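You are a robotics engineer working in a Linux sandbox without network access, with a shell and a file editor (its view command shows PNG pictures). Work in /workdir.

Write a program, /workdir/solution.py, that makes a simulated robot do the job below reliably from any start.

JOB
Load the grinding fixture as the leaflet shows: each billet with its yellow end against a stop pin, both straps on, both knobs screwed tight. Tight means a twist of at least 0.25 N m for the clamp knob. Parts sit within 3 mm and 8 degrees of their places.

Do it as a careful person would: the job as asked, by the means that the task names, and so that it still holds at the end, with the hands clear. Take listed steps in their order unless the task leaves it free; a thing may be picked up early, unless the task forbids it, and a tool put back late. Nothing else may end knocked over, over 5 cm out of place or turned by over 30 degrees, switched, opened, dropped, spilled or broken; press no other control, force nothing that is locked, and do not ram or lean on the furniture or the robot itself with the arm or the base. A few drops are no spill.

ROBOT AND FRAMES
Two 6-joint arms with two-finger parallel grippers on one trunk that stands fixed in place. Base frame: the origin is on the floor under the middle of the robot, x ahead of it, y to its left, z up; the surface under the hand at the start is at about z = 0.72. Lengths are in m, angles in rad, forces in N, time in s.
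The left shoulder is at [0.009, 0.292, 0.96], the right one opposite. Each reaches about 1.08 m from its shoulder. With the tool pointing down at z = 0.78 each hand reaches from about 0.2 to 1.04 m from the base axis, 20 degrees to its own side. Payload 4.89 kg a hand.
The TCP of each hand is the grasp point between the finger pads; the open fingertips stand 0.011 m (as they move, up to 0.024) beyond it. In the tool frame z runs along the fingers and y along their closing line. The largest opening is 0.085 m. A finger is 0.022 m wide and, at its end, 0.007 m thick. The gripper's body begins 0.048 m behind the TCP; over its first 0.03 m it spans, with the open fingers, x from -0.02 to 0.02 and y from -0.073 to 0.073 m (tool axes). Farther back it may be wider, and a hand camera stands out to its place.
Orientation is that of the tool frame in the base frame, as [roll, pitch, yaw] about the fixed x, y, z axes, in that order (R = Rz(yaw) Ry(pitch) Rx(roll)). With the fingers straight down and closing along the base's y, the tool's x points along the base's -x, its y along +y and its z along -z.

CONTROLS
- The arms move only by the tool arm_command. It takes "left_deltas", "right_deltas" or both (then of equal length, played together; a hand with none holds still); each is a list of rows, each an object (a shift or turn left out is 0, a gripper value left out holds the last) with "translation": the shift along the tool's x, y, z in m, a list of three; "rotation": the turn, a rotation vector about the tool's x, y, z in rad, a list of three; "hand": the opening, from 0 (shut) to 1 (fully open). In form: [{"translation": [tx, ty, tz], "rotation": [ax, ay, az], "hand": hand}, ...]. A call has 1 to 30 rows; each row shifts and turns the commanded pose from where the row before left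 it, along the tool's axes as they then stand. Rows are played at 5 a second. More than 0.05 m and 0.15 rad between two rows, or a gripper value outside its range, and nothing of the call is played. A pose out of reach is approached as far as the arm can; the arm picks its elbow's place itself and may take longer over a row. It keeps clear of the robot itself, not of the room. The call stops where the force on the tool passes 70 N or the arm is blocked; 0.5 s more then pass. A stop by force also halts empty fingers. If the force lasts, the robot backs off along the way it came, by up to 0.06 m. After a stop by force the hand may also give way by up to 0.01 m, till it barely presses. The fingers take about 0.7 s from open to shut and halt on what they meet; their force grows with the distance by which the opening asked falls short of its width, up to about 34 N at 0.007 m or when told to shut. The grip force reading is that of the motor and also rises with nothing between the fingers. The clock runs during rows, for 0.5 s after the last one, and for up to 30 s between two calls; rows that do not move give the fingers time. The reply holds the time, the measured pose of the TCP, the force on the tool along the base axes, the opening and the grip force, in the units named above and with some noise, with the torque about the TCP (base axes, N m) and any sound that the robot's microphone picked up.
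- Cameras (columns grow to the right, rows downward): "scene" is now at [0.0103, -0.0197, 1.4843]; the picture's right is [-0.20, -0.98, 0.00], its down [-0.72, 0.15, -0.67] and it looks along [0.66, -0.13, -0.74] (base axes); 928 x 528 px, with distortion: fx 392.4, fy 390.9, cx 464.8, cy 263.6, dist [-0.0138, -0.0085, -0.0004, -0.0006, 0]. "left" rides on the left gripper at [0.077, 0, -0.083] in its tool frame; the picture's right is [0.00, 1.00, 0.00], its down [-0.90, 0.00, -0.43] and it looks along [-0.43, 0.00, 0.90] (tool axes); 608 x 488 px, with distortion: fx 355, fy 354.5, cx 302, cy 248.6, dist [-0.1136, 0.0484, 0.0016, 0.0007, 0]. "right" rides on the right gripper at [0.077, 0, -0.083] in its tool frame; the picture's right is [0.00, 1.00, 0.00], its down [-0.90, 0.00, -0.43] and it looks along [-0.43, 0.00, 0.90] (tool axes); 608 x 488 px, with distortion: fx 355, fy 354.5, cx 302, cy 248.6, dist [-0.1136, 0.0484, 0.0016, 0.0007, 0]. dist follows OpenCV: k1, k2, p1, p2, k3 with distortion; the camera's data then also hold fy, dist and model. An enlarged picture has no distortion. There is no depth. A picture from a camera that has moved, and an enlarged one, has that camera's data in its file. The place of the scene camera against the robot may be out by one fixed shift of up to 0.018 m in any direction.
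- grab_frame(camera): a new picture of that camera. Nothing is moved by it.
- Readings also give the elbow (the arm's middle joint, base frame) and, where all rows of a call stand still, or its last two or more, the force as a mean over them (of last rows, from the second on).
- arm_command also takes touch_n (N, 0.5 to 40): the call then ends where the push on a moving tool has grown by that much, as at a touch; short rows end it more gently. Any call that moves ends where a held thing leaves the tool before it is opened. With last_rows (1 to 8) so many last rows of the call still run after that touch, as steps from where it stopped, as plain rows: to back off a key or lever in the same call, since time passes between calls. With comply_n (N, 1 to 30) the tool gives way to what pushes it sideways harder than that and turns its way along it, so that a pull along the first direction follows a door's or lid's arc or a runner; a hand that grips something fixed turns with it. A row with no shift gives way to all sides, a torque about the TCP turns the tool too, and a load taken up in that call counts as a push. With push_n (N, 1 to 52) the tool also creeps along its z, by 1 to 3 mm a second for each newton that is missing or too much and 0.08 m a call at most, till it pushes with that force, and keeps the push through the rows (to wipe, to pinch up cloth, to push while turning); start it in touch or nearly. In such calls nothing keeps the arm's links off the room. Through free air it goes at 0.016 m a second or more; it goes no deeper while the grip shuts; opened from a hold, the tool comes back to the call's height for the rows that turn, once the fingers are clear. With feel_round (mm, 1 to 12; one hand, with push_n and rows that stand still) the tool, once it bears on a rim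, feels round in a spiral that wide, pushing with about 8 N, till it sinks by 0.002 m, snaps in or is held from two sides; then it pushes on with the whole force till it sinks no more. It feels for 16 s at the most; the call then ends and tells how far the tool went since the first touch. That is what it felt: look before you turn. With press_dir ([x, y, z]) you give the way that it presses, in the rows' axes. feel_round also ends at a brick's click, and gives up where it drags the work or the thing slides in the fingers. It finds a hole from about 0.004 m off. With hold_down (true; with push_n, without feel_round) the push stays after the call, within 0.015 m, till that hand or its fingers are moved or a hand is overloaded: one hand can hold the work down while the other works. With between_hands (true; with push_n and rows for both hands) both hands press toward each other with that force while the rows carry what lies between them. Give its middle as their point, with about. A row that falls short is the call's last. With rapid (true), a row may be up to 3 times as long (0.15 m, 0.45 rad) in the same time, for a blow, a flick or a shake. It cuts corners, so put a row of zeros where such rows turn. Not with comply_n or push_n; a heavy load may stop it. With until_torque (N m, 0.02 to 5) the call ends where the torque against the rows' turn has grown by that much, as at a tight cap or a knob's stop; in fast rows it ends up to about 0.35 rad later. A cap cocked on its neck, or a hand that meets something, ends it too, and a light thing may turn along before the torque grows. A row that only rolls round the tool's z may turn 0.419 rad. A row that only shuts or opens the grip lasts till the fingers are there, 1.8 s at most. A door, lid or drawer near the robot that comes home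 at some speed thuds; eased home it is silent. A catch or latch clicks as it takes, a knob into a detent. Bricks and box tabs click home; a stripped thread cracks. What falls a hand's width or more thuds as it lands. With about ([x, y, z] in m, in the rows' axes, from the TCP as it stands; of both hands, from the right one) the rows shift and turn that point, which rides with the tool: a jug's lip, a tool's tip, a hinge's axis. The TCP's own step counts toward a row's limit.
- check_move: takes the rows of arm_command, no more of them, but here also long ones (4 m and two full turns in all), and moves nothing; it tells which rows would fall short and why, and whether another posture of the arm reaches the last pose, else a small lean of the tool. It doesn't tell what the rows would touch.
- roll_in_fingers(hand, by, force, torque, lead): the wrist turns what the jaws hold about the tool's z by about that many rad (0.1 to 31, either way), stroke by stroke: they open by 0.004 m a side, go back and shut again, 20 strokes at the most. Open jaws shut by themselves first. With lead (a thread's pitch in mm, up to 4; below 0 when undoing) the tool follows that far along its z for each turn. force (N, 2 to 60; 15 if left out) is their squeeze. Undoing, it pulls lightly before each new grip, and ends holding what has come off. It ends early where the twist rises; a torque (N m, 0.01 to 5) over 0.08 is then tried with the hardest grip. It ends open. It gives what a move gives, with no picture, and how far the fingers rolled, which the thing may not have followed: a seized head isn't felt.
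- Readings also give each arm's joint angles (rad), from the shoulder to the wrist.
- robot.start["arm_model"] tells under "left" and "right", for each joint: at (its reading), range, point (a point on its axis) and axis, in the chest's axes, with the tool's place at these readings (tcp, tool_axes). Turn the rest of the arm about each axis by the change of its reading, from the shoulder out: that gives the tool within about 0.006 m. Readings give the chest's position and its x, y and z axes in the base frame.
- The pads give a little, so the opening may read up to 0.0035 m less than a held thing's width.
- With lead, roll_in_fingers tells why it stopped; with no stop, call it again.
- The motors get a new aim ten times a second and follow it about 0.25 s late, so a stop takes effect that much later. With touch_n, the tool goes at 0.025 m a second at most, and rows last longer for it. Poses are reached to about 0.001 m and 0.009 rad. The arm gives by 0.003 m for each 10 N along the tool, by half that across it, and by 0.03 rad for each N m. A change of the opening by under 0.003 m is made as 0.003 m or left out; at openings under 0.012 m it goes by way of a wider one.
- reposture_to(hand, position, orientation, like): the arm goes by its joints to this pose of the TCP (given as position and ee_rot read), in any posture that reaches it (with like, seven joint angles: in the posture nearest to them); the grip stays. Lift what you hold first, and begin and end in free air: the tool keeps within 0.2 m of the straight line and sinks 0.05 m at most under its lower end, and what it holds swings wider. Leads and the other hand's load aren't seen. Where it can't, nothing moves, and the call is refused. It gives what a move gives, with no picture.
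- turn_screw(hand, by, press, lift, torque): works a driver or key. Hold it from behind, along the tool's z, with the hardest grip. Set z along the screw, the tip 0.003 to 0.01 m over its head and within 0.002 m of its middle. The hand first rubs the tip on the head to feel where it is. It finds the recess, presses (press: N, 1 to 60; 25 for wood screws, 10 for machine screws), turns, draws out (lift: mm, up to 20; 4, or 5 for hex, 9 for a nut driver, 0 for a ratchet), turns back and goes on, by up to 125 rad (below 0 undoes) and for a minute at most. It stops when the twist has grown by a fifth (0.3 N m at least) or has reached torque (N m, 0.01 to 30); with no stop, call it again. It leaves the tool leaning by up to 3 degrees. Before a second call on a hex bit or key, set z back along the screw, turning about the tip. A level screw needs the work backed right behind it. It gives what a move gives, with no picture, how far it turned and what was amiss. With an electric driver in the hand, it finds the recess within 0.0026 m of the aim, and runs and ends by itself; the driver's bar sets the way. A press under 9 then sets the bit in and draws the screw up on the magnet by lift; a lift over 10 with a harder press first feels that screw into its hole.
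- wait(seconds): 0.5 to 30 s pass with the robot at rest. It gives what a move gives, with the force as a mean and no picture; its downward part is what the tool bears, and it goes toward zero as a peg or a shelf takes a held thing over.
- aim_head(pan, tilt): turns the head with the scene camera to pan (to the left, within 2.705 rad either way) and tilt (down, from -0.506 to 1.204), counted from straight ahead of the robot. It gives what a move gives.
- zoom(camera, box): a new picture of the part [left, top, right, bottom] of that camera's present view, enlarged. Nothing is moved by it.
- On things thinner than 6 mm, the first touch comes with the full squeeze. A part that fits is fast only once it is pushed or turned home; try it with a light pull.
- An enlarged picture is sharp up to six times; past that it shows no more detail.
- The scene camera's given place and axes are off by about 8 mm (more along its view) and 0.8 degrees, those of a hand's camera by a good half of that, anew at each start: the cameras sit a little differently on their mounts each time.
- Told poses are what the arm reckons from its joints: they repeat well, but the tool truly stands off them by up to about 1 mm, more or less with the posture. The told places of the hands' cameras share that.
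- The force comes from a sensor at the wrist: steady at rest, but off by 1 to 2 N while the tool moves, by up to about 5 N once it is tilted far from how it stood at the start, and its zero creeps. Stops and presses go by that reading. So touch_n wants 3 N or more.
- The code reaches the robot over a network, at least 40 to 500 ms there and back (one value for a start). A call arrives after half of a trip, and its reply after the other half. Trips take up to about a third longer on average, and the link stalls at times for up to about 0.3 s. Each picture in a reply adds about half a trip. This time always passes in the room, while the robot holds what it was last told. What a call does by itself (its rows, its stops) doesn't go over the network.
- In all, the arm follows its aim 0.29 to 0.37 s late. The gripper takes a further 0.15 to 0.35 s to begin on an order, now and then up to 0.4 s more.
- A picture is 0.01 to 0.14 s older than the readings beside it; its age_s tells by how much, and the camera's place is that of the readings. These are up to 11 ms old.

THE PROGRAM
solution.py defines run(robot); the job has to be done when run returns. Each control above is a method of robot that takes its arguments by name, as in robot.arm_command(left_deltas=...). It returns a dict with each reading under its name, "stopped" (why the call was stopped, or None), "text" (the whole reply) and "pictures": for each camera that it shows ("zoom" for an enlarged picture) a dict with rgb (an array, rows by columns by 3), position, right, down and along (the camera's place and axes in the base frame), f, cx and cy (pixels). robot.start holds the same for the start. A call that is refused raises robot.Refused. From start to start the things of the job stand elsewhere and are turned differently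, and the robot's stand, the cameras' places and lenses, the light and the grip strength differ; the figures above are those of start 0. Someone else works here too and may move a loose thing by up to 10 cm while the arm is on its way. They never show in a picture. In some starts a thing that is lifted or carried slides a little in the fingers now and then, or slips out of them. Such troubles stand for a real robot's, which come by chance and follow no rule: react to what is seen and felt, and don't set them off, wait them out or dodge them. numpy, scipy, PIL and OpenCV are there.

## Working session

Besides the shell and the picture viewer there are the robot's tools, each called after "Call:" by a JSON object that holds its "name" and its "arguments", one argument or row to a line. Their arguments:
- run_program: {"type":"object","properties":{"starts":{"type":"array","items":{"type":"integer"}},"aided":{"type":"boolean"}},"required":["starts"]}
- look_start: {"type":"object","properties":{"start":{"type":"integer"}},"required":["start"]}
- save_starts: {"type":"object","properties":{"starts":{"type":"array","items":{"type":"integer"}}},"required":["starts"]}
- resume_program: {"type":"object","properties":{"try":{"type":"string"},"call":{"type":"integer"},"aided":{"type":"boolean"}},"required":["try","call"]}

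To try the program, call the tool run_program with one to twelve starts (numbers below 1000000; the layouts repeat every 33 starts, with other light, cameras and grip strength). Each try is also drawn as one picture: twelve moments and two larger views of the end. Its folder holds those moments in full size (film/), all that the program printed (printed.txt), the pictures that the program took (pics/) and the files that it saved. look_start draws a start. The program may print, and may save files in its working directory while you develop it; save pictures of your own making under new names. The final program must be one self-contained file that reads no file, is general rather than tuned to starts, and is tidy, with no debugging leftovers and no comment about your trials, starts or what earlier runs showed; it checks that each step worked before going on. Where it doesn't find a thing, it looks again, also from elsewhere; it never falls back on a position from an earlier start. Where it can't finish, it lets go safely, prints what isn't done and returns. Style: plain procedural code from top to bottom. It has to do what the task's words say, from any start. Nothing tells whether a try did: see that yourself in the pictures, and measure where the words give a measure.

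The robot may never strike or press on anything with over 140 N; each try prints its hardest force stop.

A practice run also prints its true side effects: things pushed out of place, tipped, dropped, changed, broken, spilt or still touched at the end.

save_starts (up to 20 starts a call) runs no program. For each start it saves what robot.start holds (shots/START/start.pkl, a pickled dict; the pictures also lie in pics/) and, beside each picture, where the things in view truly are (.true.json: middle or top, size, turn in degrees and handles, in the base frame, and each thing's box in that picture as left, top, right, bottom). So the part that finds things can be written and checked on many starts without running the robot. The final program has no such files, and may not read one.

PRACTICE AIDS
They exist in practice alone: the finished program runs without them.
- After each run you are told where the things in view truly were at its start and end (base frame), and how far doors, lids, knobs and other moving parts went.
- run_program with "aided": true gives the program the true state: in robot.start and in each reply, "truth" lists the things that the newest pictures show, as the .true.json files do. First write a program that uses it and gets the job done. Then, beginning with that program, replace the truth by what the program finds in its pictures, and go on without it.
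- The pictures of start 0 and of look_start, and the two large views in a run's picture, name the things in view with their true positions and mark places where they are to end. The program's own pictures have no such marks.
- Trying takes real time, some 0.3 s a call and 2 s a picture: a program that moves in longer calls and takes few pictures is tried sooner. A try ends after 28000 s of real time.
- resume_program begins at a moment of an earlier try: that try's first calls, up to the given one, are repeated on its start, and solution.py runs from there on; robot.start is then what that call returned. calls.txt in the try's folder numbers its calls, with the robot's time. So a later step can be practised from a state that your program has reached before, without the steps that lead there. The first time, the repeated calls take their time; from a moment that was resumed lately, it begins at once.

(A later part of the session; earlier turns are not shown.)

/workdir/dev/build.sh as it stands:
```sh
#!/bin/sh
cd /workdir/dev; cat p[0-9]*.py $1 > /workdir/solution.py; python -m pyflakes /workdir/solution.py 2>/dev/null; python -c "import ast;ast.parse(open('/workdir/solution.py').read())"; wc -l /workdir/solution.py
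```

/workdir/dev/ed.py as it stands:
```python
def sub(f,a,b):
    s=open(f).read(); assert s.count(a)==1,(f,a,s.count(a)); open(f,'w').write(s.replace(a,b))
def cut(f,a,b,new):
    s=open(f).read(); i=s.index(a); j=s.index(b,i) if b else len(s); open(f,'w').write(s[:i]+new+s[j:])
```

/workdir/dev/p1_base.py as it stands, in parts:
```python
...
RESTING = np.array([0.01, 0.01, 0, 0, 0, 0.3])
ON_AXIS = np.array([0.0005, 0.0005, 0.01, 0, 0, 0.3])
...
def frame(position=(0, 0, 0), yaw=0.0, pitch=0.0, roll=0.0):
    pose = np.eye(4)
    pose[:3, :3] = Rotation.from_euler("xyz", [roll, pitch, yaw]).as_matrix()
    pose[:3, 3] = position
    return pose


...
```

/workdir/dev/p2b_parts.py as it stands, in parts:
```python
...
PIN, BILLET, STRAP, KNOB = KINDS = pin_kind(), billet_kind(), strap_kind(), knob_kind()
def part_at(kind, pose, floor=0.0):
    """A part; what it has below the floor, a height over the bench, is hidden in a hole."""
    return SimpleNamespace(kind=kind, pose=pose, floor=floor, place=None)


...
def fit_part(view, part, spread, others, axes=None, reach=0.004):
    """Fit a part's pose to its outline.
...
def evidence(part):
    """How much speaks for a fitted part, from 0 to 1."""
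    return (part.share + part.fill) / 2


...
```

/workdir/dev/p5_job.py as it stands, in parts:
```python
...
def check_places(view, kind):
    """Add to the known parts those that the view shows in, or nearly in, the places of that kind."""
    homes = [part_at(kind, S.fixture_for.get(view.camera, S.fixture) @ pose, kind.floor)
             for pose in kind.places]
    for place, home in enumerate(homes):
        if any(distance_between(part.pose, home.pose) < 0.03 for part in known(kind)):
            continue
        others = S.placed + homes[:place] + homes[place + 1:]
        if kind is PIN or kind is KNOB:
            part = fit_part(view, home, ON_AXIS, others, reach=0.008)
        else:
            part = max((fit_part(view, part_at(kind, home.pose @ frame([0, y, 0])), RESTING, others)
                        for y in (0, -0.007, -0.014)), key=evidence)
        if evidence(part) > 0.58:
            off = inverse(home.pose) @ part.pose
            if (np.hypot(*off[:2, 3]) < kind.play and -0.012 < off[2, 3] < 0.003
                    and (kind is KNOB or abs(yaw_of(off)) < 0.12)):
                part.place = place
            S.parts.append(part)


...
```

View /workdir/dev/a.png

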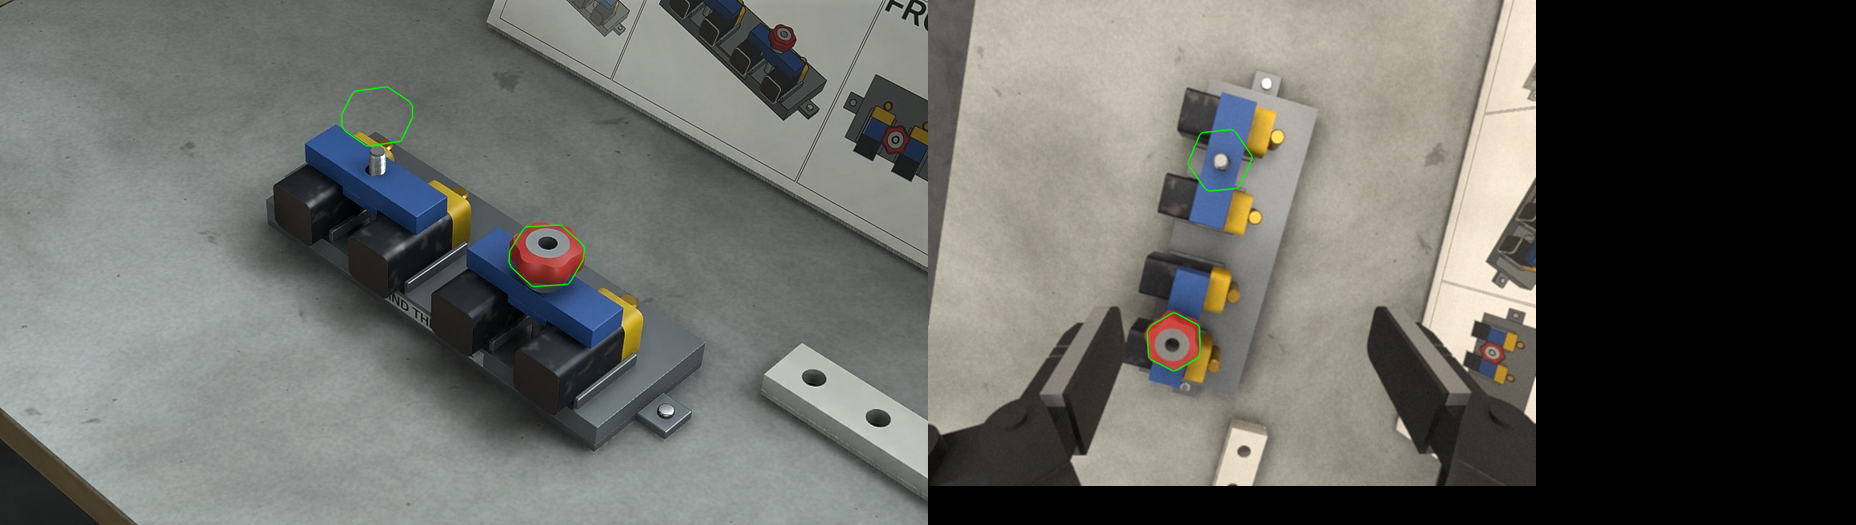

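```bash
cd /workdir/dev && python - <<'EOF'
from ed import *
cut('p5_job.py','        if kind is PIN or kind is KNOB:\n            part = fit_part','        if evidence(part) > 0.58:','''        if kind is PIN or kind is KNOB:
            fits = [fit_part(view, part_at(kind, home.pose @ frame(yaw=yaw), kind.floor), ON_AXIS,
                             others, reach=0.008) for yaw in (0, -0.35, 0.35)]
        else:
            fits = [fit_part(view, part_at(kind, home.pose @ frame([0, y, 0])), RESTING, others)
                    for y in (0, -0.007, -0.014)]
        part = max(fits, key=evidence)
''')
EOF
./build.sh x_debug.py; grep -h "arm_ [rl] 1 .*w 0.0[34]" ../runs/014_start{0,1,2,3}/trace.txt | tail -30 | cut -c1-140
```

```text
1435 /workdir/solution.py
  251.0   #123 arm_ l 1  [-0.1911, -0.1013, 0.0371] F [-1.6, 0.5, 0.2] w 0.0331  
  253.4   #124 arm_ l 1  [-0.1909, -0.1017, 0.0437] F [-0.7, 0.1, -5.9] w 0.0331  
  261.8   #128 arm_ l 1  [-0.097, -0.0266, 0.0711] F [-0.5, -0.3, -5.9] w 0.0331  
  271.3   #131 arm_ l 1  [-0.0988, -0.0271, 0.058] F [-0.2, -0.4, -5.9] w 0.0328  
  276.5   #134 arm_ l 1  [-0.0995, -0.021, 0.0571] F [-0.2, 0.0, 0.3] w 0.0446  
  296.9   #143 arm_ l 1  [-0.277, -0.1013, 0.0371] F [0.3, -0.6, 0.2] w 0.0328  
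  299.1   #144 arm_ l 1  [-0.2769, -0.1017, 0.0466] F [-0.4, 0.2, -5.7] w 0.0328  
  305.0   #147 arm_ l 1  [-0.2826, -0.1229, 0.046] F [-0.4, 0.3, -5.4] w 0.0328  
  308.3   #149 arm_ l 1  [-0.282, -0.1235, 0.0373] F [-0.3, -0.2, 0.3] w 0.0446  
  327.1   #158 arm_ l 1  [-0.2594, -0.1473, 0.036] F [0.2, -0.6, 0.5] w 0.0328  
  339.6   #163 arm_ l 1  [0.0982, -0.0262, 0.0699] F [-0.5, 0.0, -5.5] w 0.0328  
  342.6   #165 arm_ l 1  [0.0981, -0.0262, 0.0585] F [-0.5, -0.3, -5.9] w 0.0328  
  347.8   #168 arm_ l 1  [0.0985, -0.0207, 0.0575] F [-0.3, -0.3, 0.4] w 0.0446  
  368.6   #177 arm_ r 1  [-0.0967, 0.1232, 0.0324] F [-0.2, -0.3, 0.9] w 0.0331  
  377.0   #181 arm_ r 1  [0.0774, -0.148, 0.043] F [-1.1, 0.5, -4.4] w 0.0331  
  380.3   #183 arm_ r 1  [0.0778, -0.1483, 0.033] F [-1.1, 0.8, 1.1] w 0.0446  
  398.9   #192 arm_ l 1  [0.0983, -0.1833, 0.0361] F [0.3, 0.4, 0.5] w 0.0328  
  410.1   #197 arm_ l 1  [-0.033, -0.0261, 0.0702] F [-0.8, 0.0, -5.7] w 0.0328  
  413.2   #199 arm_ l 1  [-0.0328, -0.0256, 0.0573] F [0.5, 1.8, -5.6] w 0.0328  
  418.5   #202 arm_ l 1  [-0.0325, -0.0199, 0.0564] F [-0.7, 0.0, 0.1] w 0.0446  
  434.0   #211 arm_ r 1  [0.2929, 0.0302, 0.0651] F [0.0, 0.5, 0.0] w 0.0446  
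  451.1   #220 arm_ r 1  [0.066, 0.0003, 0.0803] F [-0.3, 0.7, 0.6] w 0.0374  
  465.1   #227 arm_ l 1  [0.2503, -0.0622, 0.0644] F [-0.4, 0.0, 0.3] w 0.0446  
  502.0   #237 arm_ l 1  [-0.0646, 0.001, 0.081] F [-0.2, 0.2, -0.6] w 0.0374  
  521.9   #248 arm_ r 1  [0.262, -0.1896, 0.0373] F [-0.5, 0.6, 0.3] w 0.0407  
  528.9   #252 arm_ r 1 {'touch_n': 7.0} [0.0654, -0.0004, 0.1323] F [0.0, 1.0, -0.9] w 0.0407  
  530.4   #253 arm_ r 1  [0.0654, -0.0006, 0.1232] F [0.1, 1.0, -0.7] w 0.0407  
  734.7   #268 arm_ l 1  [0.0098, -0.0937, 0.0376] F [-0.6, 0.6, 0.4] w 0.0396  
  741.4   #272 arm_ l 1 {'touch_n': 7.0} [-0.0668, 0.0003, 0.1323] F [-0.7, 0.5, 0.1] w 0.0396  
  742.9   #273 arm_ l 1  [-0.0661, 0.0013, 0.1231] F [-0.5, 0.1, 0.3] w 0.0396  
```

Call:
{"name": "run_program", "arguments": {
  "starts": [5,8,9,12,14,15,16,17,18,19,38,41],
  "aided": true
}}

```text
start 5: the program ran to its end; ended at 1682 s after 617 calls; force stops 0; side effects: gf knob1 on the floor; picture: runs/015_start5/film.png
truly, at the start (base frame, m): stop pin middle [0.699, -0.181, 0.745], turned -135.0 degrees; short billet middle [0.914, 0.344, 0.736], turned -152.0 degrees; stop pin middle [0.632, -0.209, 0.741], turned 31.0 degrees; short billet middle [0.877, 0.235, 0.736], turned -172.0 degrees; stop pin middle [0.637, -0.244, 0.745], turned -135.0 degrees; short billet middle [0.983, 0.27, 0.736], turned 36.0 degrees; stop pin middle [0.564, -0.195, 0.741], turned -156.0 degrees; short billet middle [1.009, 0.088, 0.736], turned -170.0 degrees; clamp strap middle [0.545, -0.06, 0.73], turned -147.0 degrees; clamp strap middle [0.599, -0.098, 0.73], turned -135.0 degrees; clamp knob middle [0.71, 0.066, 0.733], turned 114.0 degrees; clamp knob middle [0.452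, -0.048, 0.733], turned 98.0 degrees
truly, at the end (base frame, m): stop pin middle [0.774, -0.03, 0.747], turned -109.0 degrees; short billet middle [0.792, 0.047, 0.756], turned -135.0 degrees; stop pin middle [0.867, 0.064, 0.747], turned -2.0 degrees; short billet middle [0.838, 0.093, 0.756], turned -135.0 degrees; stop pin middle [0.729, -0.074, 0.747], turned -176.0 degrees; short billet middle [0.699, -0.046, 0.756], turned -134.0 degrees; stop pin middle [0.821, 0.018, 0.747], turned -93.0 degrees; short billet middle [0.745, 0.0, 0.756], turned -136.0 degrees; clamp strap middle [0.725, -0.026, 0.777], turned -135.0 degrees; clamp strap middle [0.819, 0.068, 0.777], turned -135.0 degrees; clamp knob middle [0.819, 0.067, 0.8], turned 78.0 degrees; clamp knob middle [-3.977, 0.116, 0.013], turned 59.0 degrees
Setting it down here: the right hand didn't get where it should (None)
Trying again: the right hand didn't get where it should (None)
Trying again: the billet has slid in the fingers
end sim 1682 real 2004 calls 617

start 8: the program ran to its end; ended at 890 s after 382 calls; force stops 0; side effects: none; picture: runs/015_start8/film.png
truly, at the start (base frame, m): stop pin middle [0.699, -0.111, 0.745], turned -135.0 degrees; short billet middle [0.846, 0.39, 0.736], turned -128.0 degrees; stop pin middle [0.668, -0.142, 0.745], turned -135.0 degrees; short billet middle [0.859, 0.286, 0.736], turned -53.0 degrees; stop pin middle [0.637, -0.173, 0.745], turned -135.0 degrees; short billet middle [0.996, 0.339, 0.736], turned 69.0 degrees; stop pin middle [0.606, -0.204, 0.745], turned -135.0 degrees; short billet middle [1.043, 0.163, 0.736], turned -141.0 degrees; clamp strap middle [0.562, 0.063, 0.73], turned -133.0 degrees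; clamp strap middle [0.602, -0.113, 0.73], turned -125.0 degrees; clamp knob middle [0.656, 0.161, 0.733], turned -40.0 degrees; clamp knob middle [0.521, -0.038, 0.733], turned -105.0 degrees
truly, at the end (base frame, m): stop pin middle [0.773, 0.042, 0.747], turned -118.0 degrees; short billet middle [0.846, 0.39, 0.736], turned -128.0 degrees; stop pin middle [0.866, 0.135, 0.747], turned -36.0 degrees; short billet middle [0.859, 0.286, 0.736], turned -53.0 degrees; stop pin middle [0.728, 0.009, 0.746], turned -81.0 degrees; short billet middle [0.996, 0.339, 0.736], turned 69.0 degrees; stop pin middle [0.821, 0.089, 0.747], turned -112.0 degrees; short billet middle [1.043, 0.163, 0.736], turned -141.0 degrees; clamp strap middle [0.562, 0.063, 0.73], turned -133.0 degrees; clamp strap middle [0.602, -0.113, 0.73], turned -125.0 degrees; clamp knob middle [0.656, 0.161, 0.733], turned -40.0 degrees; clamp knob middle [0.521, -0.038, 0.733], turned -105.0 degrees; leaflet middle [1.05, -0.072, 0.853], turned -129.0 degrees
Trying again: the stop pin has slid in the fingers
Trying again: the right hand didn't get where it should (None)
Trying again: the right hand didn't get where it should (stopped in row 7 (right hand): the held thing left the tool; the commanded pose is now the measured one)
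Stopped: not every stop pin is in its place. Not done: stop pins, billets, straps, knobs
end sim 890 real 1141 calls 382

start 9: the program ran to its end; ended at 1067 s after 342 calls; force stops 0; side effects: none; picture: runs/015_start9/film.png
truly, at the start (base frame, m): stop pin middle [0.873, -0.084, 0.745], turned -90.0 degrees; short billet middle [0.688, 0.474, 0.736], turned -74.0 degrees; stop pin middle [0.873, -0.128, 0.745], turned -90.0 degrees; short billet middle [0.639, 0.211, 0.736], turned -125.0 degrees; stop pin middle [0.873, -0.172, 0.745], turned -90.0 degrees; short billet middle [0.81, 0.424, 0.736], turned 93.0 degrees; stop pin middle [0.873, -0.216, 0.745], turned -90.0 degrees; short billet middle [0.912, 0.264, 0.736], turned 154.0 degrees; clamp strap middle [0.712, -0.017, 0.73], turned -71.0 degrees; clamp strap middle [0.748, -0.175, 0.73], turned -89.0 degrees; clamp knob middle [0.627, -0.055, 0.733], turned 30.0 degrees; clamp knob middle [0.588, -0.145, 0.733], turned -60.0 degrees
truly, at the end (base frame, m): stop pin middle [0.818, 0.012, 0.747], turned -2.0 degrees; short billet middle [0.777, 0.012, 0.756], turned -90.0 degrees; stop pin middle [0.818, 0.144, 0.747], turned 39.0 degrees; short billet middle [0.777, 0.076, 0.756], turned -90.0 degrees; stop pin middle [0.818, 0.208, 0.747], turned -168.0 degrees; short billet middle [0.777, 0.208, 0.756], turned -90.0 degrees; stop pin middle [0.818, 0.076, 0.747], turned 2.0 degrees; short billet middle [0.777, 0.144, 0.756], turned -90.0 degrees; clamp strap middle [0.782, 0.176, 0.777], turned -90.0 degrees; clamp strap middle [0.782, 0.044, 0.777], turned -90.0 degrees; clamp knob middle [0.782, 0.044, 0.8], turned 11.0 degrees; clamp knob middle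 [0.782, 0.176, 0.8], turned -80.0 degrees; finger nut middle [0.658, 0.655, 0.727], turned -90.0 degrees
Trying again: the stop pin has slid in the fingers
The fixture is loaded and both knobs are tight.
end sim 1066 real 1262 calls 342

start 12: the program ran to its end; ended at 1062 s after 317 calls; force stops 0; side effects: none; picture: runs/015_start12/film.png
truly, at the start (base frame, m): stop pin middle [0.873, -0.084, 0.745], turned -90.0 degrees; short billet middle [0.628, 0.446, 0.736], turned -120.0 degrees; stop pin middle [0.873, -0.128, 0.745], turned -90.0 degrees; short billet middle [0.633, 0.255, 0.736], turned -73.0 degrees; stop pin middle [0.873, -0.172, 0.745], turned -90.0 degrees; short billet middle [0.729, 0.402, 0.736], turned 80.0 degrees; stop pin middle [0.873, -0.216, 0.745], turned -90.0 degrees; short billet middle [0.928, 0.298, 0.736], turned -93.0 degrees; clamp strap middle [0.663, -0.088, 0.73], turned 86.0 degrees; clamp strap middle [0.717, -0.105, 0.73], turned -102.0 degrees; clamp knob middle [0.654, 0.005, 0.733], turned -169.0 degrees; clamp knob middle [0.671, -0.28, 0.733], turned -144.0 degrees
truly, at the end (base frame, m): short billet middle [0.777, 0.144, 0.756], turned -90.0 degrees; stop pin middle [0.818, 0.012, 0.747], turned 167.0 degrees; short billet middle [0.777, 0.012, 0.756], turned -90.0 degrees; stop pin middle [0.818, 0.144, 0.747], turned -29.0 degrees; short billet middle [0.777, 0.076, 0.756], turned -90.0 degrees; stop pin middle [0.818, 0.076, 0.747], turned 13.0 degrees; short billet middle [0.777, 0.208, 0.756], turned -90.0 degrees; clamp strap middle [0.782, 0.044, 0.777], turned 90.0 degrees; clamp strap middle [0.782, 0.175, 0.777], turned -90.0 degrees; clamp knob middle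 [0.782, 0.044, 0.8], turned 158.0 degrees; clamp knob middle [0.782, 0.176, 0.8], turned -158.0 degrees; finger nut middle [0.658, 0.655, 0.727], turned -90.0 degrees
Trying again: the stop pin has slid in the fingers
Trying again: the left hand didn't get where it should (stopped in row 16 (left hand): the held thing left the tool; the commanded pose is now the measured one)
Trying again: the billet has slid in the fingers
The fixture is loaded and both knobs are tight.
end sim 1060 real 1286 calls 317

start 14: the program ran to its end; ended at 771 s after 367 calls; force stops 0; side effects: none; picture: runs/015_start14/film.png
truly, at the start (base frame, m): stop pin middle [0.699, -0.181, 0.745], turned -135.0 degrees; short billet middle [0.907, 0.286, 0.736], turned -135.0 degrees; stop pin middle [0.659, -0.184, 0.741], turned -158.0 degrees; short billet middle [0.728, 0.18, 0.736], turned 88.0 degrees; stop pin middle [0.637, -0.244, 0.745], turned -135.0 degrees; short billet middle [0.859, 0.194, 0.736], turned 25.0 degrees; stop pin middle [0.606, -0.275, 0.745], turned -135.0 degrees; short billet middle [0.971, 0.139, 0.736], turned -106.0 degrees; clamp strap middle [0.548, -0.037, 0.73], turned 3.0 degrees; clamp strap middle [0.594, -0.117, 0.73], turned -159.0 degrees; clamp knob middle [0.666, 0.094, 0.733], turned -176.0 degrees; clamp knob middle [0.469, -0.191, 0.733], turned -173.0 degrees
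truly, at the end (base frame, m): stop pin middle [0.867, 0.065, 0.747], turned -66.0 degrees; short billet middle [0.907, 0.286, 0.736], turned -135.0 degrees; stop pin middle [0.728, -0.074, 0.747], turned -130.0 degrees; short billet middle [0.728, 0.18, 0.736], turned 88.0 degrees; stop pin middle [0.773, -0.029, 0.747], turned -85.0 degrees; short billet middle [0.859, 0.194, 0.736], turned 25.0 degrees; stop pin middle [0.822, 0.019, 0.747], turned -116.0 degrees; short billet middle [0.971, 0.139, 0.736], turned -106.0 degrees; clamp strap middle [0.548, -0.037, 0.73], turned 3.0 degrees; clamp strap middle [0.594, -0.117, 0.73], turned -159.0 degrees; clamp knob middle [0.666, 0.094, 0.733], turned -176.0 degrees; clamp knob middle [0.469, -0.191, 0.733], turned -173.0 degrees; leaflet middle [0.991, -0.18, 0.853], turned -145.0 degrees
Trying again: the right hand didn't get where it should (None)
Trying again: the right hand didn't get where it should (None)
Trying again: the right hand didn't get where it should (stopped in row 6 (right hand): the held thing left the tool; the commanded pose is now the measured one)
Stopped: not every stop pin is in its place. Not done: stop pins, billets, straps, knobs
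end sim 771 real 1043 calls 367

start 15: the program ran to its end; ended at 1295 s after 456 calls; force stops 0; side effects: none; picture: runs/015_start15/film.png
truly, at the start (base frame, m): stop pin middle [0.629, -0.111, 0.745], turned -135.0 degrees; short billet middle [0.888, 0.361, 0.736], turned -115.0 degrees; stop pin middle [0.598, -0.142, 0.745], turned -135.0 degrees; short billet middle [0.847, 0.191, 0.736], turned -137.0 degrees; stop pin middle [0.566, -0.173, 0.745], turned -135.0 degrees; short billet middle [1.035, 0.167, 0.736], turned 24.0 degrees; stop pin middle [0.535, -0.204, 0.745], turned -135.0 degrees; short billet middle [0.939, 0.114, 0.736], turned -141.0 degrees; clamp strap middle [0.492, 0.015, 0.73], turned -114.0 degrees; clamp strap middle [0.483, -0.108, 0.73], turned -140.0 degrees; clamp knob middle [0.513, 0.125, 0.733], turned -167.0 degrees; clamp knob middle [0.378, -0.053, 0.733], turned -101.0 degrees
truly, at the end (base frame, m): stop pin middle [0.703, 0.041, 0.747], turned -111.0 degrees; short billet middle [0.722, 0.119, 0.756], turned -135.0 degrees; stop pin middle [0.751, 0.09, 0.747], turned -103.0 degrees; short billet middle [0.768, 0.164, 0.756], turned -135.0 degrees; short billet middle [0.674, 0.07, 0.756], turned -135.0 degrees; stop pin middle [0.658, -0.004, 0.747], turned 148.0 degrees; short billet middle [0.629, 0.025, 0.756], turned -135.0 degrees; clamp strap middle [0.655, 0.045, 0.777], turned -135.0 degrees; clamp strap middle [0.749, 0.138, 0.777], turned -135.0 degrees; clamp knob middle [0.748, 0.137, 0.8], turned 158.0 degrees; clamp knob middle [0.655, 0.044, 0.8], turned 173.0 degrees
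Setting it down here: the right hand didn't get where it should (None)
Trying again: the right hand didn't get where it should (None)
The fixture is loaded and both knobs are tight.
end sim 1294 real 1593 calls 456

start 16: the program ran to its end; ended at 890 s after 254 calls; force stops 0; side effects: none; picture: runs/015_start16/film.png
truly, at the start (base frame, m): stop pin middle [0.873, -0.084, 0.745], turned -90.0 degrees; short billet middle [0.612, 0.41, 0.736], turned -52.0 degrees; stop pin middle [0.873, -0.128, 0.745], turned -90.0 degrees; short billet middle [0.695, 0.277, 0.736], turned -56.0 degrees; stop pin middle [0.873, -0.172, 0.745], turned -90.0 degrees; short billet middle [0.83, 0.461, 0.736], turned 56.0 degrees; stop pin middle [0.746, -0.245, 0.741], turned -84.0 degrees; short billet middle [0.882, 0.3, 0.736], turned -121.0 degrees; clamp strap middle [0.697, -0.167, 0.73], turned -80.0 degrees; clamp strap middle [0.79, -0.132, 0.73], turned -85.0 degrees; clamp knob middle [0.627, 0.087, 0.733], turned -98.0 degrees; clamp knob middle [0.621, -0.21, 0.733], turned -74.0 degrees
truly, at the end (base frame, m): stop pin middle [0.818, 0.012, 0.747], turned -13.0 degrees; short billet middle [0.777, 0.144, 0.756], turned -90.0 degrees; stop pin middle [0.818, 0.144, 0.747], turned -32.0 degrees; short billet middle [0.777, 0.012, 0.756], turned -91.0 degrees; short billet middle [0.777, 0.076, 0.756], turned -90.0 degrees; stop pin middle [0.818, 0.076, 0.747], turned 8.0 degrees; short billet middle [0.777, 0.208, 0.756], turned -90.0 degrees; clamp strap middle [0.783, 0.043, 0.777], turned -90.0 degrees; clamp strap middle [0.781, 0.176, 0.777], turned -90.0 degrees; clamp knob middle [0.782, 0.044, 0.8], turned -127.0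 degrees; clamp knob middle [0.782, 0.176, 0.8], turned -84.0 degrees; finger nut middle [0.658, 0.655, 0.727], turned -90.0 degrees
Trying again: the knob isn't in the fingers
The fixture is loaded and both knobs are tight.
end sim 889 real 1088 calls 254

start 17: the program ran to its end; ended at 992 s after 398 calls; force stops 0; side effects: none; picture: runs/015_start17/film.png
truly, at the start (base frame, m): stop pin middle [0.699, -0.182, 0.745], turned -135.0 degrees; short billet middle [0.947, 0.32, 0.736], turned -101.0 degrees; stop pin middle [0.668, -0.213, 0.745], turned -135.0 degrees; short billet middle [0.836, 0.234, 0.736], turned 18.0 degrees; stop pin middle [0.637, -0.244, 0.745], turned -135.0 degrees; short billet middle [1.056, 0.183, 0.736], turned 68.0 degrees; stop pin middle [0.555, -0.315, 0.741], turned 87.0 degrees; short billet middle [1.001, 0.09, 0.736], turned -157.0 degrees; clamp strap middle [0.548, -0.056, 0.73], turned 68.0 degrees; clamp strap middle [0.557, -0.185, 0.73], turned -135.0 degrees; clamp knob middle [0.563, 0.074, 0.733], turned 137.0 degrees; clamp knob middle [0.447, -0.083, 0.733], turned 120.0 degrees
truly, at the end (base frame, m): stop pin middle [0.728, -0.075, 0.747], turned -80.0 degrees; short billet middle [0.947, 0.32, 0.736], turned -101.0 degrees; stop pin middle [0.658, 0.039, 0.726], turned 124.0 degrees; short billet middle [0.836, 0.234, 0.736], turned 18.0 degrees; stop pin middle [0.773, -0.03, 0.747], turned -99.0 degrees; short billet middle [1.056, 0.183, 0.736], turned 68.0 degrees; stop pin middle [0.821, 0.018, 0.747], turned 134.0 degrees; short billet middle [1.001, 0.09, 0.736], turned -157.0 degrees; clamp strap middle [0.548, -0.056, 0.73], turned 68.0 degrees; clamp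 strap middle [0.557, -0.185, 0.73], turned -135.0 degrees; clamp knob middle [0.563, 0.074, 0.733], turned 137.0 degrees; clamp knob middle [0.447, -0.083, 0.733], turned 120.0 degrees; leaflet middle [1.014, -0.15, 0.853], turned -141.0 degrees
Trying again: the left hand didn't get where it should (stopped in row 5 (left hand): the held thing left the tool; the commanded pose is now the measured one)
Trying again: the stop pin has slid in the fingers
Trying again: the stop pin has slid in the fingers
Stopped: not every stop pin is in its place. Not done: stop pins, billets, straps, knobs
end sim 991 real 1216 calls 398

start 18: the program ran to its end; ended at 754 s after 363 calls; force stops 0; side effects: none; picture: runs/015_start18/film.png
truly, at the start (base frame, m): stop pin middle [0.699, -0.181, 0.745], turned -135.0 degrees; short billet middle [0.919, 0.356, 0.736], turned -117.0 degrees; stop pin middle [0.668, -0.213, 0.745], turned -135.0 degrees; short billet middle [0.799, 0.244, 0.736], turned -166.0 degrees; stop pin middle [0.637, -0.244, 0.745], turned -135.0 degrees; short billet middle [1.07, 0.194, 0.736], turned 78.0 degrees; stop pin middle [0.606, -0.275, 0.745], turned -135.0 degrees; short billet middle [0.925, 0.174, 0.736], turned -121.0 degrees; clamp strap middle [0.597, 0.046, 0.73], turned 98.0 degrees; clamp strap middle [0.553, -0.153, 0.73], turned -134.0 degrees; clamp knob middle [0.615, -0.066, 0.733], turned -17.0 degrees; clamp knob middle [0.47, -0.048, 0.733], turned -166.0 degrees
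truly, at the end (base frame, m): stop pin middle [0.866, 0.064, 0.747], turned -104.0 degrees; short billet middle [0.919, 0.356, 0.736], turned -117.0 degrees; stop pin middle [0.728, -0.074, 0.747], turned -98.0 degrees; short billet middle [0.799, 0.244, 0.736], turned -166.0 degrees; stop pin middle [0.773, -0.029, 0.747], turned -98.0 degrees; short billet middle [1.07, 0.194, 0.736], turned 78.0 degrees; stop pin middle [0.821, 0.019, 0.747], turned -34.0 degrees; short billet middle [0.925, 0.174, 0.736], turned -121.0 degrees; clamp strap middle [0.597, 0.046, 0.73], turned 98.0 degrees; clamp strap middle [0.553, -0.153, 0.73], turned -134.0 degrees; clamp knob middle [0.615, -0.066, 0.733], turned -17.0 degrees; clamp knob middle [0.47, -0.048, 0.733], turned -166.0 degrees; leaflet middle [1.076, -0.144, 0.853], turned -138.0 degrees
Stopped: not every stop pin is in its place. Not done: stop pins, billets, straps, knobs
end sim 754 real 976 calls 363

start 19: the program ran to its end; ended at 958 s after 404 calls; force stops 0; side effects: none; picture: runs/015_start19/film.png
truly, at the start (base frame, m): stop pin middle [0.77, -0.111, 0.745], turned -135.0 degrees; short billet middle [0.955, 0.437, 0.736], turned -110.0 degrees; stop pin middle [0.739, -0.142, 0.745], turned -135.0 degrees; short billet middle [0.903, 0.333, 0.736], turned -122.0 degrees; stop pin middle [0.708, -0.173, 0.745], turned -135.0 degrees; short billet middle [1.103, 0.251, 0.736], turned 22.0 degrees; stop pin middle [0.622, -0.11, 0.741], turned -28.0 degrees; short billet middle [1.036, 0.077, 0.736], turned -143.0 degrees; clamp strap middle [0.617, -0.028, 0.73], turned -112.0 degrees; clamp strap middle [0.702, -0.094, 0.73], turned -145.0 degrees; clamp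 knob middle [0.621, 0.125, 0.733], turned 141.0 degrees; clamp knob middle [0.536, 0.026, 0.733], turned 65.0 degrees
truly, at the end (base frame, m): stop pin middle [0.799, -0.004, 0.747], turned -42.0 degrees; short billet middle [0.955, 0.437, 0.736], turned -110.0 degrees; stop pin middle [0.844, 0.041, 0.747], turned 114.0 degrees; short billet middle [0.903, 0.333, 0.736], turned -122.0 degrees; stop pin middle [0.892, 0.089, 0.747], turned -59.0 degrees; short billet middle [1.103, 0.251, 0.736], turned 22.0 degrees; stop pin middle [0.794, 0.155, 0.726], turned -105.0 degrees; short billet middle [1.036, 0.077, 0.736], turned -143.0 degrees; clamp strap middle [0.617, -0.028, 0.73], turned -112.0 degrees; clamp strap middle [0.702, -0.094, 0.73], turned -145.0 degrees; clamp knob middle [0.621, 0.125, 0.733], turned 141.0 degrees; clamp knob middle [0.536, 0.026, 0.733], turned 65.0 degrees; leaflet middle [1.031, -0.204, 0.853], turned -136.0 degrees
Trying again: the stop pin has slid in the fingers
Setting it down here: the right hand didn't get where it should (None)
Trying again: the right hand didn't get where it should (None)
Stopped: not every stop pin is in its place. Not done: stop pins, billets, straps, knobs
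end sim 958 real 1206 calls 404

start 38: the program ran to its end; ended at 896 s after 378 calls; force stops 0; side effects: none; picture: runs/015_start38/film.png
truly, at the start (base frame, m): stop pin middle [0.699, -0.182, 0.745], turned -135.0 degrees; short billet middle [0.914, 0.344, 0.736], turned -152.0 degrees; stop pin middle [0.632, -0.209, 0.741], turned 31.0 degrees; short billet middle [0.877, 0.235, 0.736], turned -172.0 degrees; stop pin middle [0.637, -0.244, 0.745], turned -135.0 degrees; short billet middle [0.983, 0.269, 0.736], turned 36.0 degrees; stop pin middle [0.564, -0.195, 0.741], turned -156.0 degrees; short billet middle [1.009, 0.088, 0.736], turned -170.0 degrees; clamp strap middle [0.545, -0.061, 0.73], turned -147.0 degrees; clamp strap middle [0.599, -0.099, 0.73], turned -135.0 degrees; clamp knob middle [0.71, 0.066, 0.733], turned 114.0 degrees; clamp knob middle [0.452, -0.048, 0.733], turned 98.0 degrees
truly, at the end (base frame, m): stop pin middle [0.773, -0.03, 0.747], turned -109.0 degrees; short billet middle [0.914, 0.344, 0.736], turned -152.0 degrees; stop pin middle [0.728, -0.075, 0.747], turned 85.0 degrees; short billet middle [0.877, 0.235, 0.736], turned -172.0 degrees; stop pin middle [0.867, 0.064, 0.747], turned -45.0 degrees; short billet middle [0.983, 0.269, 0.736], turned 36.0 degrees; stop pin middle [0.822, 0.019, 0.747], turned 175.0 degrees; short billet middle [1.009, 0.088, 0.736], turned -170.0 degrees; clamp strap middle [0.545, -0.061, 0.73], turned -147.0 degrees; clamp strap middle [0.599, -0.099, 0.73], turned -135.0 degrees; clamp knob middle [0.71, 0.066, 0.733], turned 114.0 degrees; clamp knob middle [0.452, -0.048, 0.733], turned 98.0 degrees; leaflet middle [1.078, -0.107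, 0.853], turned -130.0 degrees
Stopped: not every stop pin is in its place. Not done: stop pins, billets, straps, knobs
end sim 896 real 1135 calls 378

start 41: the program ran to its end; ended at 790 s after 386 calls; force stops 0; side effects: none; picture: runs/015_start41/film.png
truly, at the start (base frame, m): stop pin middle [0.699, -0.111, 0.745], turned -135.0 degrees; short billet middle [0.845, 0.391, 0.736], turned -128.0 degrees; stop pin middle [0.668, -0.142, 0.745], turned -135.0 degrees; short billet middle [0.859, 0.286, 0.736], turned -53.0 degrees; stop pin middle [0.637, -0.173, 0.745], turned -135.0 degrees; short billet middle [0.996, 0.339, 0.736], turned 69.0 degrees; stop pin middle [0.606, -0.204, 0.745], turned -135.0 degrees; short billet middle [1.043, 0.164, 0.736], turned -141.0 degrees; clamp strap middle [0.562, 0.063, 0.73], turned -133.0 degrees; clamp strap middle [0.602, -0.113, 0.73], turned -125.0 degrees; clamp knob middle [0.656, 0.161, 0.733], turned -40.0 degrees; clamp knob middle [0.521, -0.038, 0.733], turned -105.0 degrees
truly, at the end (base frame, m): stop pin middle [0.773, 0.041, 0.747], turned 160.0 degrees; short billet middle [0.845, 0.391, 0.736], turned -128.0 degrees; stop pin middle [0.821, 0.09, 0.747], turned 134.0 degrees; short billet middle [0.859, 0.286, 0.736], turned -53.0 degrees; stop pin middle [0.728, -0.003, 0.747], turned -161.0 degrees; short billet middle [0.996, 0.339, 0.736], turned 69.0 degrees; stop pin middle [0.866, 0.135, 0.747], turned -45.0 degrees; short billet middle [1.043, 0.164, 0.736], turned -141.0 degrees; clamp strap middle [0.562, 0.063, 0.73], turned -133.0 degrees; clamp strap middle [0.602, -0.113, 0.73], turned -125.0 degrees; clamp knob middle [0.656, 0.161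, 0.733], turned -40.0 degrees; clamp knob middle [0.521, -0.038, 0.733], turned -105.0 degrees; leaflet middle [1.05, -0.072, 0.853], turned -129.0 degrees
Trying again: the right hand didn't get where it should (None)
Setting it down here: the right hand didn't get where it should (None)
Trying again: the right hand didn't get where it should (None)
Stopped: not every stop pin is in its place. Not done: stop pins, billets, straps, knobs
end sim 790 real 1040 calls 386
```

```bash
cd /workdir/runs; grep -v zoom 015_start18/trace.txt | cut -c1-190 | sed -n 18,110p
```

```text
           None stop pin [0.2813, 0.0915, 0.0251] z1.00 sh 1.00 fill 0.84 err [1.3, 1.6, 0.0] yaw -135.0/0 tilt 0/0 
           None stop pin [0.2373, 0.0915, 0.0251] z1.00 sh 1.00 fill 0.83 err [1.4, 1.7, 0.0] yaw -135.0/0 tilt 0/0 
           None stop pin [0.1933, 0.0918, 0.0251] z1.00 sh 1.00 fill 0.83 err [1.8, 0.5, -0.0] yaw -135.0/0 tilt 0/0
   60.3 PLAN ('right', 'stop pin', [0.3256, 0.0912, 0.0251], '->', 1, [-0.034, 0.0356, 0.027], 'cost 0.1', 'tilt 0', 'skew 0', 'open 0.030', 'stretch 0.453')
   60.3   #33 arm_ r 12  [0.3264, 0.0902, 0.1219] F [0.6, 0.5, 0.2] w 0.0304  
   72.0   measure stop pin [0.3259, 0.0914, 0.0251] z1.00 sh 0.99 fill 0.90 err [0.7, 1.1, -0.0] yaw -135.0/0 tilt 0/0 moved 0.0004
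   72.0   #35 arm_ r 1  [0.3257, 0.0921, 0.0828] F [0.8, 1.1, 0.5] w 0.0304  
   73.6   #36 arm_ r 8 {'touch_n': 4.0} [0.3256, 0.0923, 0.052] F [1.4, 0.9, 0.1] w 0.0304  
   76.0   #37 arm_ r 1  [0.3256, 0.0923, 0.0521] F [1.3, 0.0, 0.5] w 0.012  
   77.5   #38 arm_ r 30  [0.0098, 0.0385, 0.0878] F [0.8, 0.2, -0.3] w 0.012  
   77.5   #39 arm_ r 4  [-0.0344, 0.035, 0.0816] F [0.5, 0.1, 0.3] w 0.012  
   86.3   hold False stop pin [-0.0344, 0.0351, 0.0547] z1.00 sh 0.00 fill 0.00 err [0.8, 0.7, -0.4] yaw -90.0/45 tilt 1/0 sh 0.95 vs hold [0.0, 0.0, 0.0] 0.0 deg
   86.3   #41 arm_ r 1 {'touch_n': 7.0} [-0.0344, 0.0351, 0.0818] F [0.7, 0.2, 0.5] w 0.012  
   87.9   #42 arm_ r 1  [-0.0343, 0.035, 0.073] F [0.4, 0.6, 0.4] w 0.012  
   89.0   #43 arm_ r 6 {'touch_n': 4.0} [-0.0343, 0.0353, 0.0538] F [0.7, 0.2, 0.1] w 0.012 stopped in row 6 (right hand): the force on the tool changed by as much as was asked; the commande
   91.1   lower True [-0.0003, -0.0003, -0.0001]
   91.1   #44 arm_ r 1  [-0.0343, 0.0353, 0.0538] F [0.5, 0.3, -0.4] w 0.0236  
   92.6   #45 arm_ r 4  [-0.0344, 0.0354, 0.099] F [0.4, -0.2, -0.5] w 0.0236  
   94.3   #46 arm_ r 20  [0.6319, 0.0356, 0.3311] F [0.3, 1.7, -0.6] w 0.0236  
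   99.2 SURVEY stop pin filled [] parts 12 
           None stop pin [-0.0341, 0.0355, 0.0274] z1.00 sh 1.00 fill 0.99 err [0.9, 1.2, 0.3] yaw -89.0/-155 tilt 0/0 
           None stop pin [0.2813, 0.0915, 0.0251] z1.00 sh 1.00 fill 0.84 err [1.3, 1.6, 0.0] yaw -135.0/0 tilt 0/0 
           None stop pin [0.2373, 0.0916, 0.0251] z1.00 sh 1.00 fill 0.83 err [1.5, 1.6, 0.0] yaw -135.0/0 tilt 0/0 
           None stop pin [0.1933, 0.0918, 0.0251] z1.00 sh 1.00 fill 0.83 err [1.8, 0.6, -0.0] yaw -135.0/0 tilt 0/0
   99.2 PLAN ('left', 'stop pin', [0.1933, 0.0918, 0.0251], '->', 0, [-0.0968, 0.0357, 0.0278], 'cost 0.1', 'tilt 0', 'skew 0', 'open 0.030', 'stretch 0.770')
   99.2   #49 arm_ l 22  [0.1921, 0.0913, 0.1217] F [0.1, -0.1, 0.2] w 0.0296  
  111.6   measure stop pin [0.1952, 0.0924, 0.0251] z1.00 sh 0.98 fill 0.94 err [0.8, -1.2, -0.0] yaw -135.0/0 tilt 0/0 moved 0.0020
  111.6   #51 arm_ l 1  [0.1955, 0.0929, 0.0826] F [-0.6, -0.4, 0.7] w 0.0296  
  113.1   #52 arm_ l 8 {'touch_n': 4.0} [0.1953, 0.0929, 0.0518] F [-0.3, -0.4, -0.1] w 0.0296  
  115.6   #53 arm_ l 1  [0.1952, 0.0929, 0.052] F [-0.2, 0.3, 0.3] w 0.0116  
  117.0   #54 arm_ l 29  [-0.097, 0.037, 0.083] F [0.0, 0.2, -0.1] w 0.0116  
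  124.0   hold False stop pin [-0.097, 0.037, 0.0561] z1.00 sh 0.00 fill 0.00 err [1.4, 0.5, 0.0] yaw -105.0/30 tilt 1/0 sh 0.95 vs hold [0.0, 0.0, 0.0] 0.0 deg
  124.0   #56 arm_ l 1 {'touch_n': 7.0} [-0.097, 0.0357, 0.0828] F [-0.5, 0.2, -0.4] w 0.0116  
  125.5   #57 arm_ l 1  [-0.0969, 0.0359, 0.0741] F [0.3, 0.9, -0.1] w 0.0116  
  126.6   #58 arm_ l 6 {'touch_n': 4.0} [-0.0975, 0.0356, 0.0539] F [0.2, 1.0, -0.1] w 0.0116 stopped in row 6 (left hand): the force on the tool changed by as much as was asked; the command
  129.0   lower True [-0.0007, -0.0001, -0.0008]
  129.0   #59 arm_ l 1  [-0.0975, 0.0356, 0.0539] F [-0.2, 0.8, -0.6] w 0.0236  
  130.5   #60 arm_ l 4  [-0.0971, 0.0353, 0.0987] F [-0.7, -0.3, 0.4] w 0.0236  
  132.2   #61 arm_ l 19  [-0.076, -0.601, 0.3314] F [-0.5, -0.7, -0.6] w 0.0236  
  136.8 SURVEY stop pin filled [0] parts 12 
           0 stop pin [-0.0981, 0.0355, 0.0267] z1.00 sh 1.00 fill 1.00 err [1.1, 1.4, -0.4] yaw -104.0/-135 tilt 0/0 
           None stop pin [-0.034, 0.0356, 0.0276] z1.00 sh 0.99 fill 0.98 err [0.9, 1.0, 0.5] yaw -89.0/-155 tilt 0/0 
           None stop pin [0.2813, 0.0915, 0.0251] z1.00 sh 1.00 fill 0.84 err [1.3, 1.5, -0.0] yaw -135.0/0 tilt 0/0 
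           None stop pin [0.2373, 0.0917, 0.0251] z1.00 sh 1.00 fill 0.83 err [1.6, 1.6, 0.0] yaw -135.0/0 tilt 0/0
  136.8 PLAN ('right', 'stop pin', [0.2813, 0.0915, 0.0251], '->', 2, [0.034, 0.0356, 0.027], 'cost 0.1', 'tilt 0', 'skew 0', 'open 0.030', 'stretch 0.493')
  136.8   #64 arm_ r 13  [0.2804, 0.0917, 0.1229] F [0.9, 0.5, 0.3] w 0.0296  
  145.7   measure stop pin [0.2824, 0.0915, 0.0251] z1.00 sh 0.95 fill 0.86 err [0.5, 0.9, -0.0] yaw -135.0/0 tilt 0/0 moved 0.0011
  145.7   #66 arm_ r 2  [0.2824, 0.0912, 0.082] F [1.0, 0.3, 1.1] w 0.0296  
  147.4   #67 arm_ r 8 {'touch_n': 4.0} [0.2824, 0.0915, 0.0517] F [0.7, 0.8, 1.2] w 0.0296  
  149.9   #68 arm_ r 1  [0.2825, 0.0916, 0.0518] F [0.5, 1.3, 0.4] w 0.012  
  151.4   #69 arm_ r 25  [0.0341, 0.0366, 0.0833] F [0.6, 0.3, -0.7] w 0.012  
  157.4   hold False stop pin [0.0322, 0.0366, 0.0567] z1.00 sh 0.00 fill 0.00 err [1.8, 1.5, 0.6] yaw -90.0/45 tilt 0/2 sh 0.95 vs hold [-0.0017, -0.0001, -0.0003] 1.4 deg
  157.4   #71 arm_ r 1 {'touch_n': 7.0} [0.0353, 0.0351, 0.0813] F [1.3, 0.9, -0.8] w 0.012  
  159.0   #72 arm_ r 1  [0.0353, 0.0353, 0.0728] F [1.2, 0.9, 0.1] w 0.012  
  160.0   #73 arm_ r 6 {'touch_n': 4.0} [0.0344, 0.0354, 0.0663] F [0.9, 1.1, -0.8] w 0.012 stopped in row 4 (right hand): the force on the tool changed by as much as was asked; the commande
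  161.6   #74 arm_ r 3 {'push_n': 9} [0.0341, 0.0368, 0.0529] F [0.0, 1.8, 1.3] w 0.0116 stopped in row 3 (right hand): it sank and bears again, or is held from two sides; the commanded pose
  170.6   lower True [-0.001, 0.0014, -0.0007]
  170.6   #75 arm_ r 1  [0.0341, 0.0368, 0.0529] F [0.6, 0.6, 0.9] w 0.0236  
  172.1   #76 arm_ r 4  [0.0329, 0.0378, 0.0978] F [1.4, 0.8, -0.4] w 0.0236  
  173.9   #77 arm_ r 18  [0.6314, 0.0348, 0.33] F [1.2, 0.6, 0.0] w 0.0236  
  178.3 SURVEY stop pin filled [0] parts 12 
           0 stop pin [-0.0981, 0.0355, 0.0268] z1.00 sh 0.97 fill 0.99 err [1.1, 1.4, -0.3] yaw -104.0/-135 tilt 0/0 
           None stop pin [-0.0341, 0.0356, 0.0275] z1.00 sh 1.00 fill 0.99 err [0.9, 1.1, 0.4] yaw -89.0/-155 tilt 0/0 
           None stop pin [0.0339, 0.0355, 0.0275] z1.00 sh 1.00 fill 0.82 err [-0.2, 1.0, 0.5] yaw -83.0/-115 tilt 0/0 
           None stop pin [0.2374, 0.0914, 0.0251] z1.00 sh 1.00 fill 0.82 err [1.3, 1.7, -0.0] yaw -135.0/0 tilt 0/0
  178.3 PLAN ('right', 'stop pin', [0.2374, 0.0914, 0.0251], '->', 3, [0.098, 0.0356, 0.027], 'cost 0.2', 'tilt 0', 'skew 0', 'open 0.030', 'stretch 0.533')
  178.3   #80 arm_ r 14  [0.2375, 0.0912, 0.1225] F [0.7, -0.2, -0.7] w 0.0296  
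  186.8   measure stop pin [0.2378, 0.0914, 0.0251] z1.00 sh 0.92 fill 0.87 err [1.0, 1.4, -0.0] yaw -135.0/0 tilt 0/0 moved 0.0004
  186.8   #82 arm_ r 2  [0.2374, 0.092, 0.0827] F [1.6, 0.8, -0.2] w 0.0296  
  188.6   #83 arm_ r 8 {'touch_n': 4.0} [0.2375, 0.0913, 0.0521] F [0.9, -0.1, 0.8] w 0.0296  
  191.0   #84 arm_ r 1  [0.2375, 0.0913, 0.0521] F [0.8, 0.2, 0.8] w 0.012  
  192.7   #85 arm_ r 15  [0.098, 0.0356, 0.0817] F [0.5, 0.4, -0.2] w 0.012  
  196.8   hold False stop pin [0.098, 0.0355, 0.0548] z1.00 sh 0.00 fill 0.00 err [0.5, 0.8, -0.3] yaw -90.0/45 tilt 0/0 sh 0.93 vs hold [0.0, 0.0, 0.0] 0.0 deg
  196.8   #87 arm_ r 1 {'touch_n': 7.0} [0.0981, 0.0359, 0.082] F [0.6, 0.4, -0.7] w 0.012  
  198.4   #88 arm_ r 1  [0.0978, 0.0359, 0.0731] F [0.6, -0.1, 0.0] w 0.012  
  199.4   #89 arm_ r 6 {'touch_n': 4.0} [0.0978, 0.036, 0.054] F [1.3, 0.9, 0.5] w 0.012 stopped in row 6 (right hand): the force on the tool changed by as much as was asked; the commanded p
  201.6   lower True [-0.0002, 0.0004, 0.0001]
  201.6   #90 arm_ r 1  [0.0978, 0.036, 0.054] F [0.6, 1.1, 0.0] w 0.0236  
  203.1   #91 arm_ r 4  [0.0987, 0.0358, 0.0987] F [0.6, 0.5, -0.9] w 0.0236  
  204.8   #92 arm_ r 17  [0.6318, 0.0323, 0.3317] F [0.5, 0.3, 0.0] w 0.0236  
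  209.1 SURVEY stop pin filled [] parts 12 
           None stop pin [-0.0982, 0.0354, 0.0267] z1.00 sh 0.98 fill 1.00 err [1.1, 1.4, -0.4] yaw -104.0/-115 tilt 0/0 
           None stop pin [-0.0341, 0.0355, 0.0275] z1.00 sh 0.99 fill 0.99 err [0.9, 1.1, 0.4] yaw -89.0/-155 tilt 0/0 
           None stop pin [0.0339, 0.0355, 0.0276] z1.00 sh 1.00 fill 0.82 err [-0.2, 1.1, 0.5] yaw -83.0/-115 tilt 0/0 
           None stop pin [0.0977, 0.0354, 0.028] z1.00 sh 1.00 fill 0.99 err [0.5, 1.1, 0.9] yaw -90.0/-115 tilt 0/0
  209.1 PLAN ('right', 'stop pin', [0.0977, 0.0354, 0.028], '->', 3, [0.098, 0.0356, 0.027], 'cost 0.3', 'tilt 0', 'skew 0', 'open 0.030', 'stretch 0.644')
  209.1   #95 arm_ r 17  [0.0974, 0.0359, 0.1247] F [0.5, 0.5, 0.4] w 0.0296  
  218.0   measure stop pin [0.0977, 0.036, 0.028] z1.00 sh 1.00 fill 0.80 err [0.9, 0.6, 0.9] yaw -90.0/-115 tilt 0/0 moved 0.0006
  218.0   #97 arm_ r 2  [0.0973, 0.037, 0.0846] F [0.6, 0.6, 0.7] w 0.0296  
  219.7   #98 arm_ r 8 {'touch_n': 4.0} [0.0971, 0.0372, 0.0542] F [0.7, 0.5, -0.1] w 0.0296  
  222.2   #99 arm_ r 1  [0.0971, 0.0367, 0.054] F [-0.6, 2.4, -0.1] w 0.012  
  223.8   #100 arm_ r 6  [0.0978, 0.0355, 0.0814] F [0.6, 0.8, -0.3] w 0.012  
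  226.1   hold False stop pin [0.0978, 0.0356, 0.0545] z1.00 sh 0.00 fill 0.00 err [1.6, 0.9, -0.6] yaw -93.0/-120 tilt 1/0 sh 0.88 vs hold [0.0, 0.0, 0.0] 0.0 deg
```

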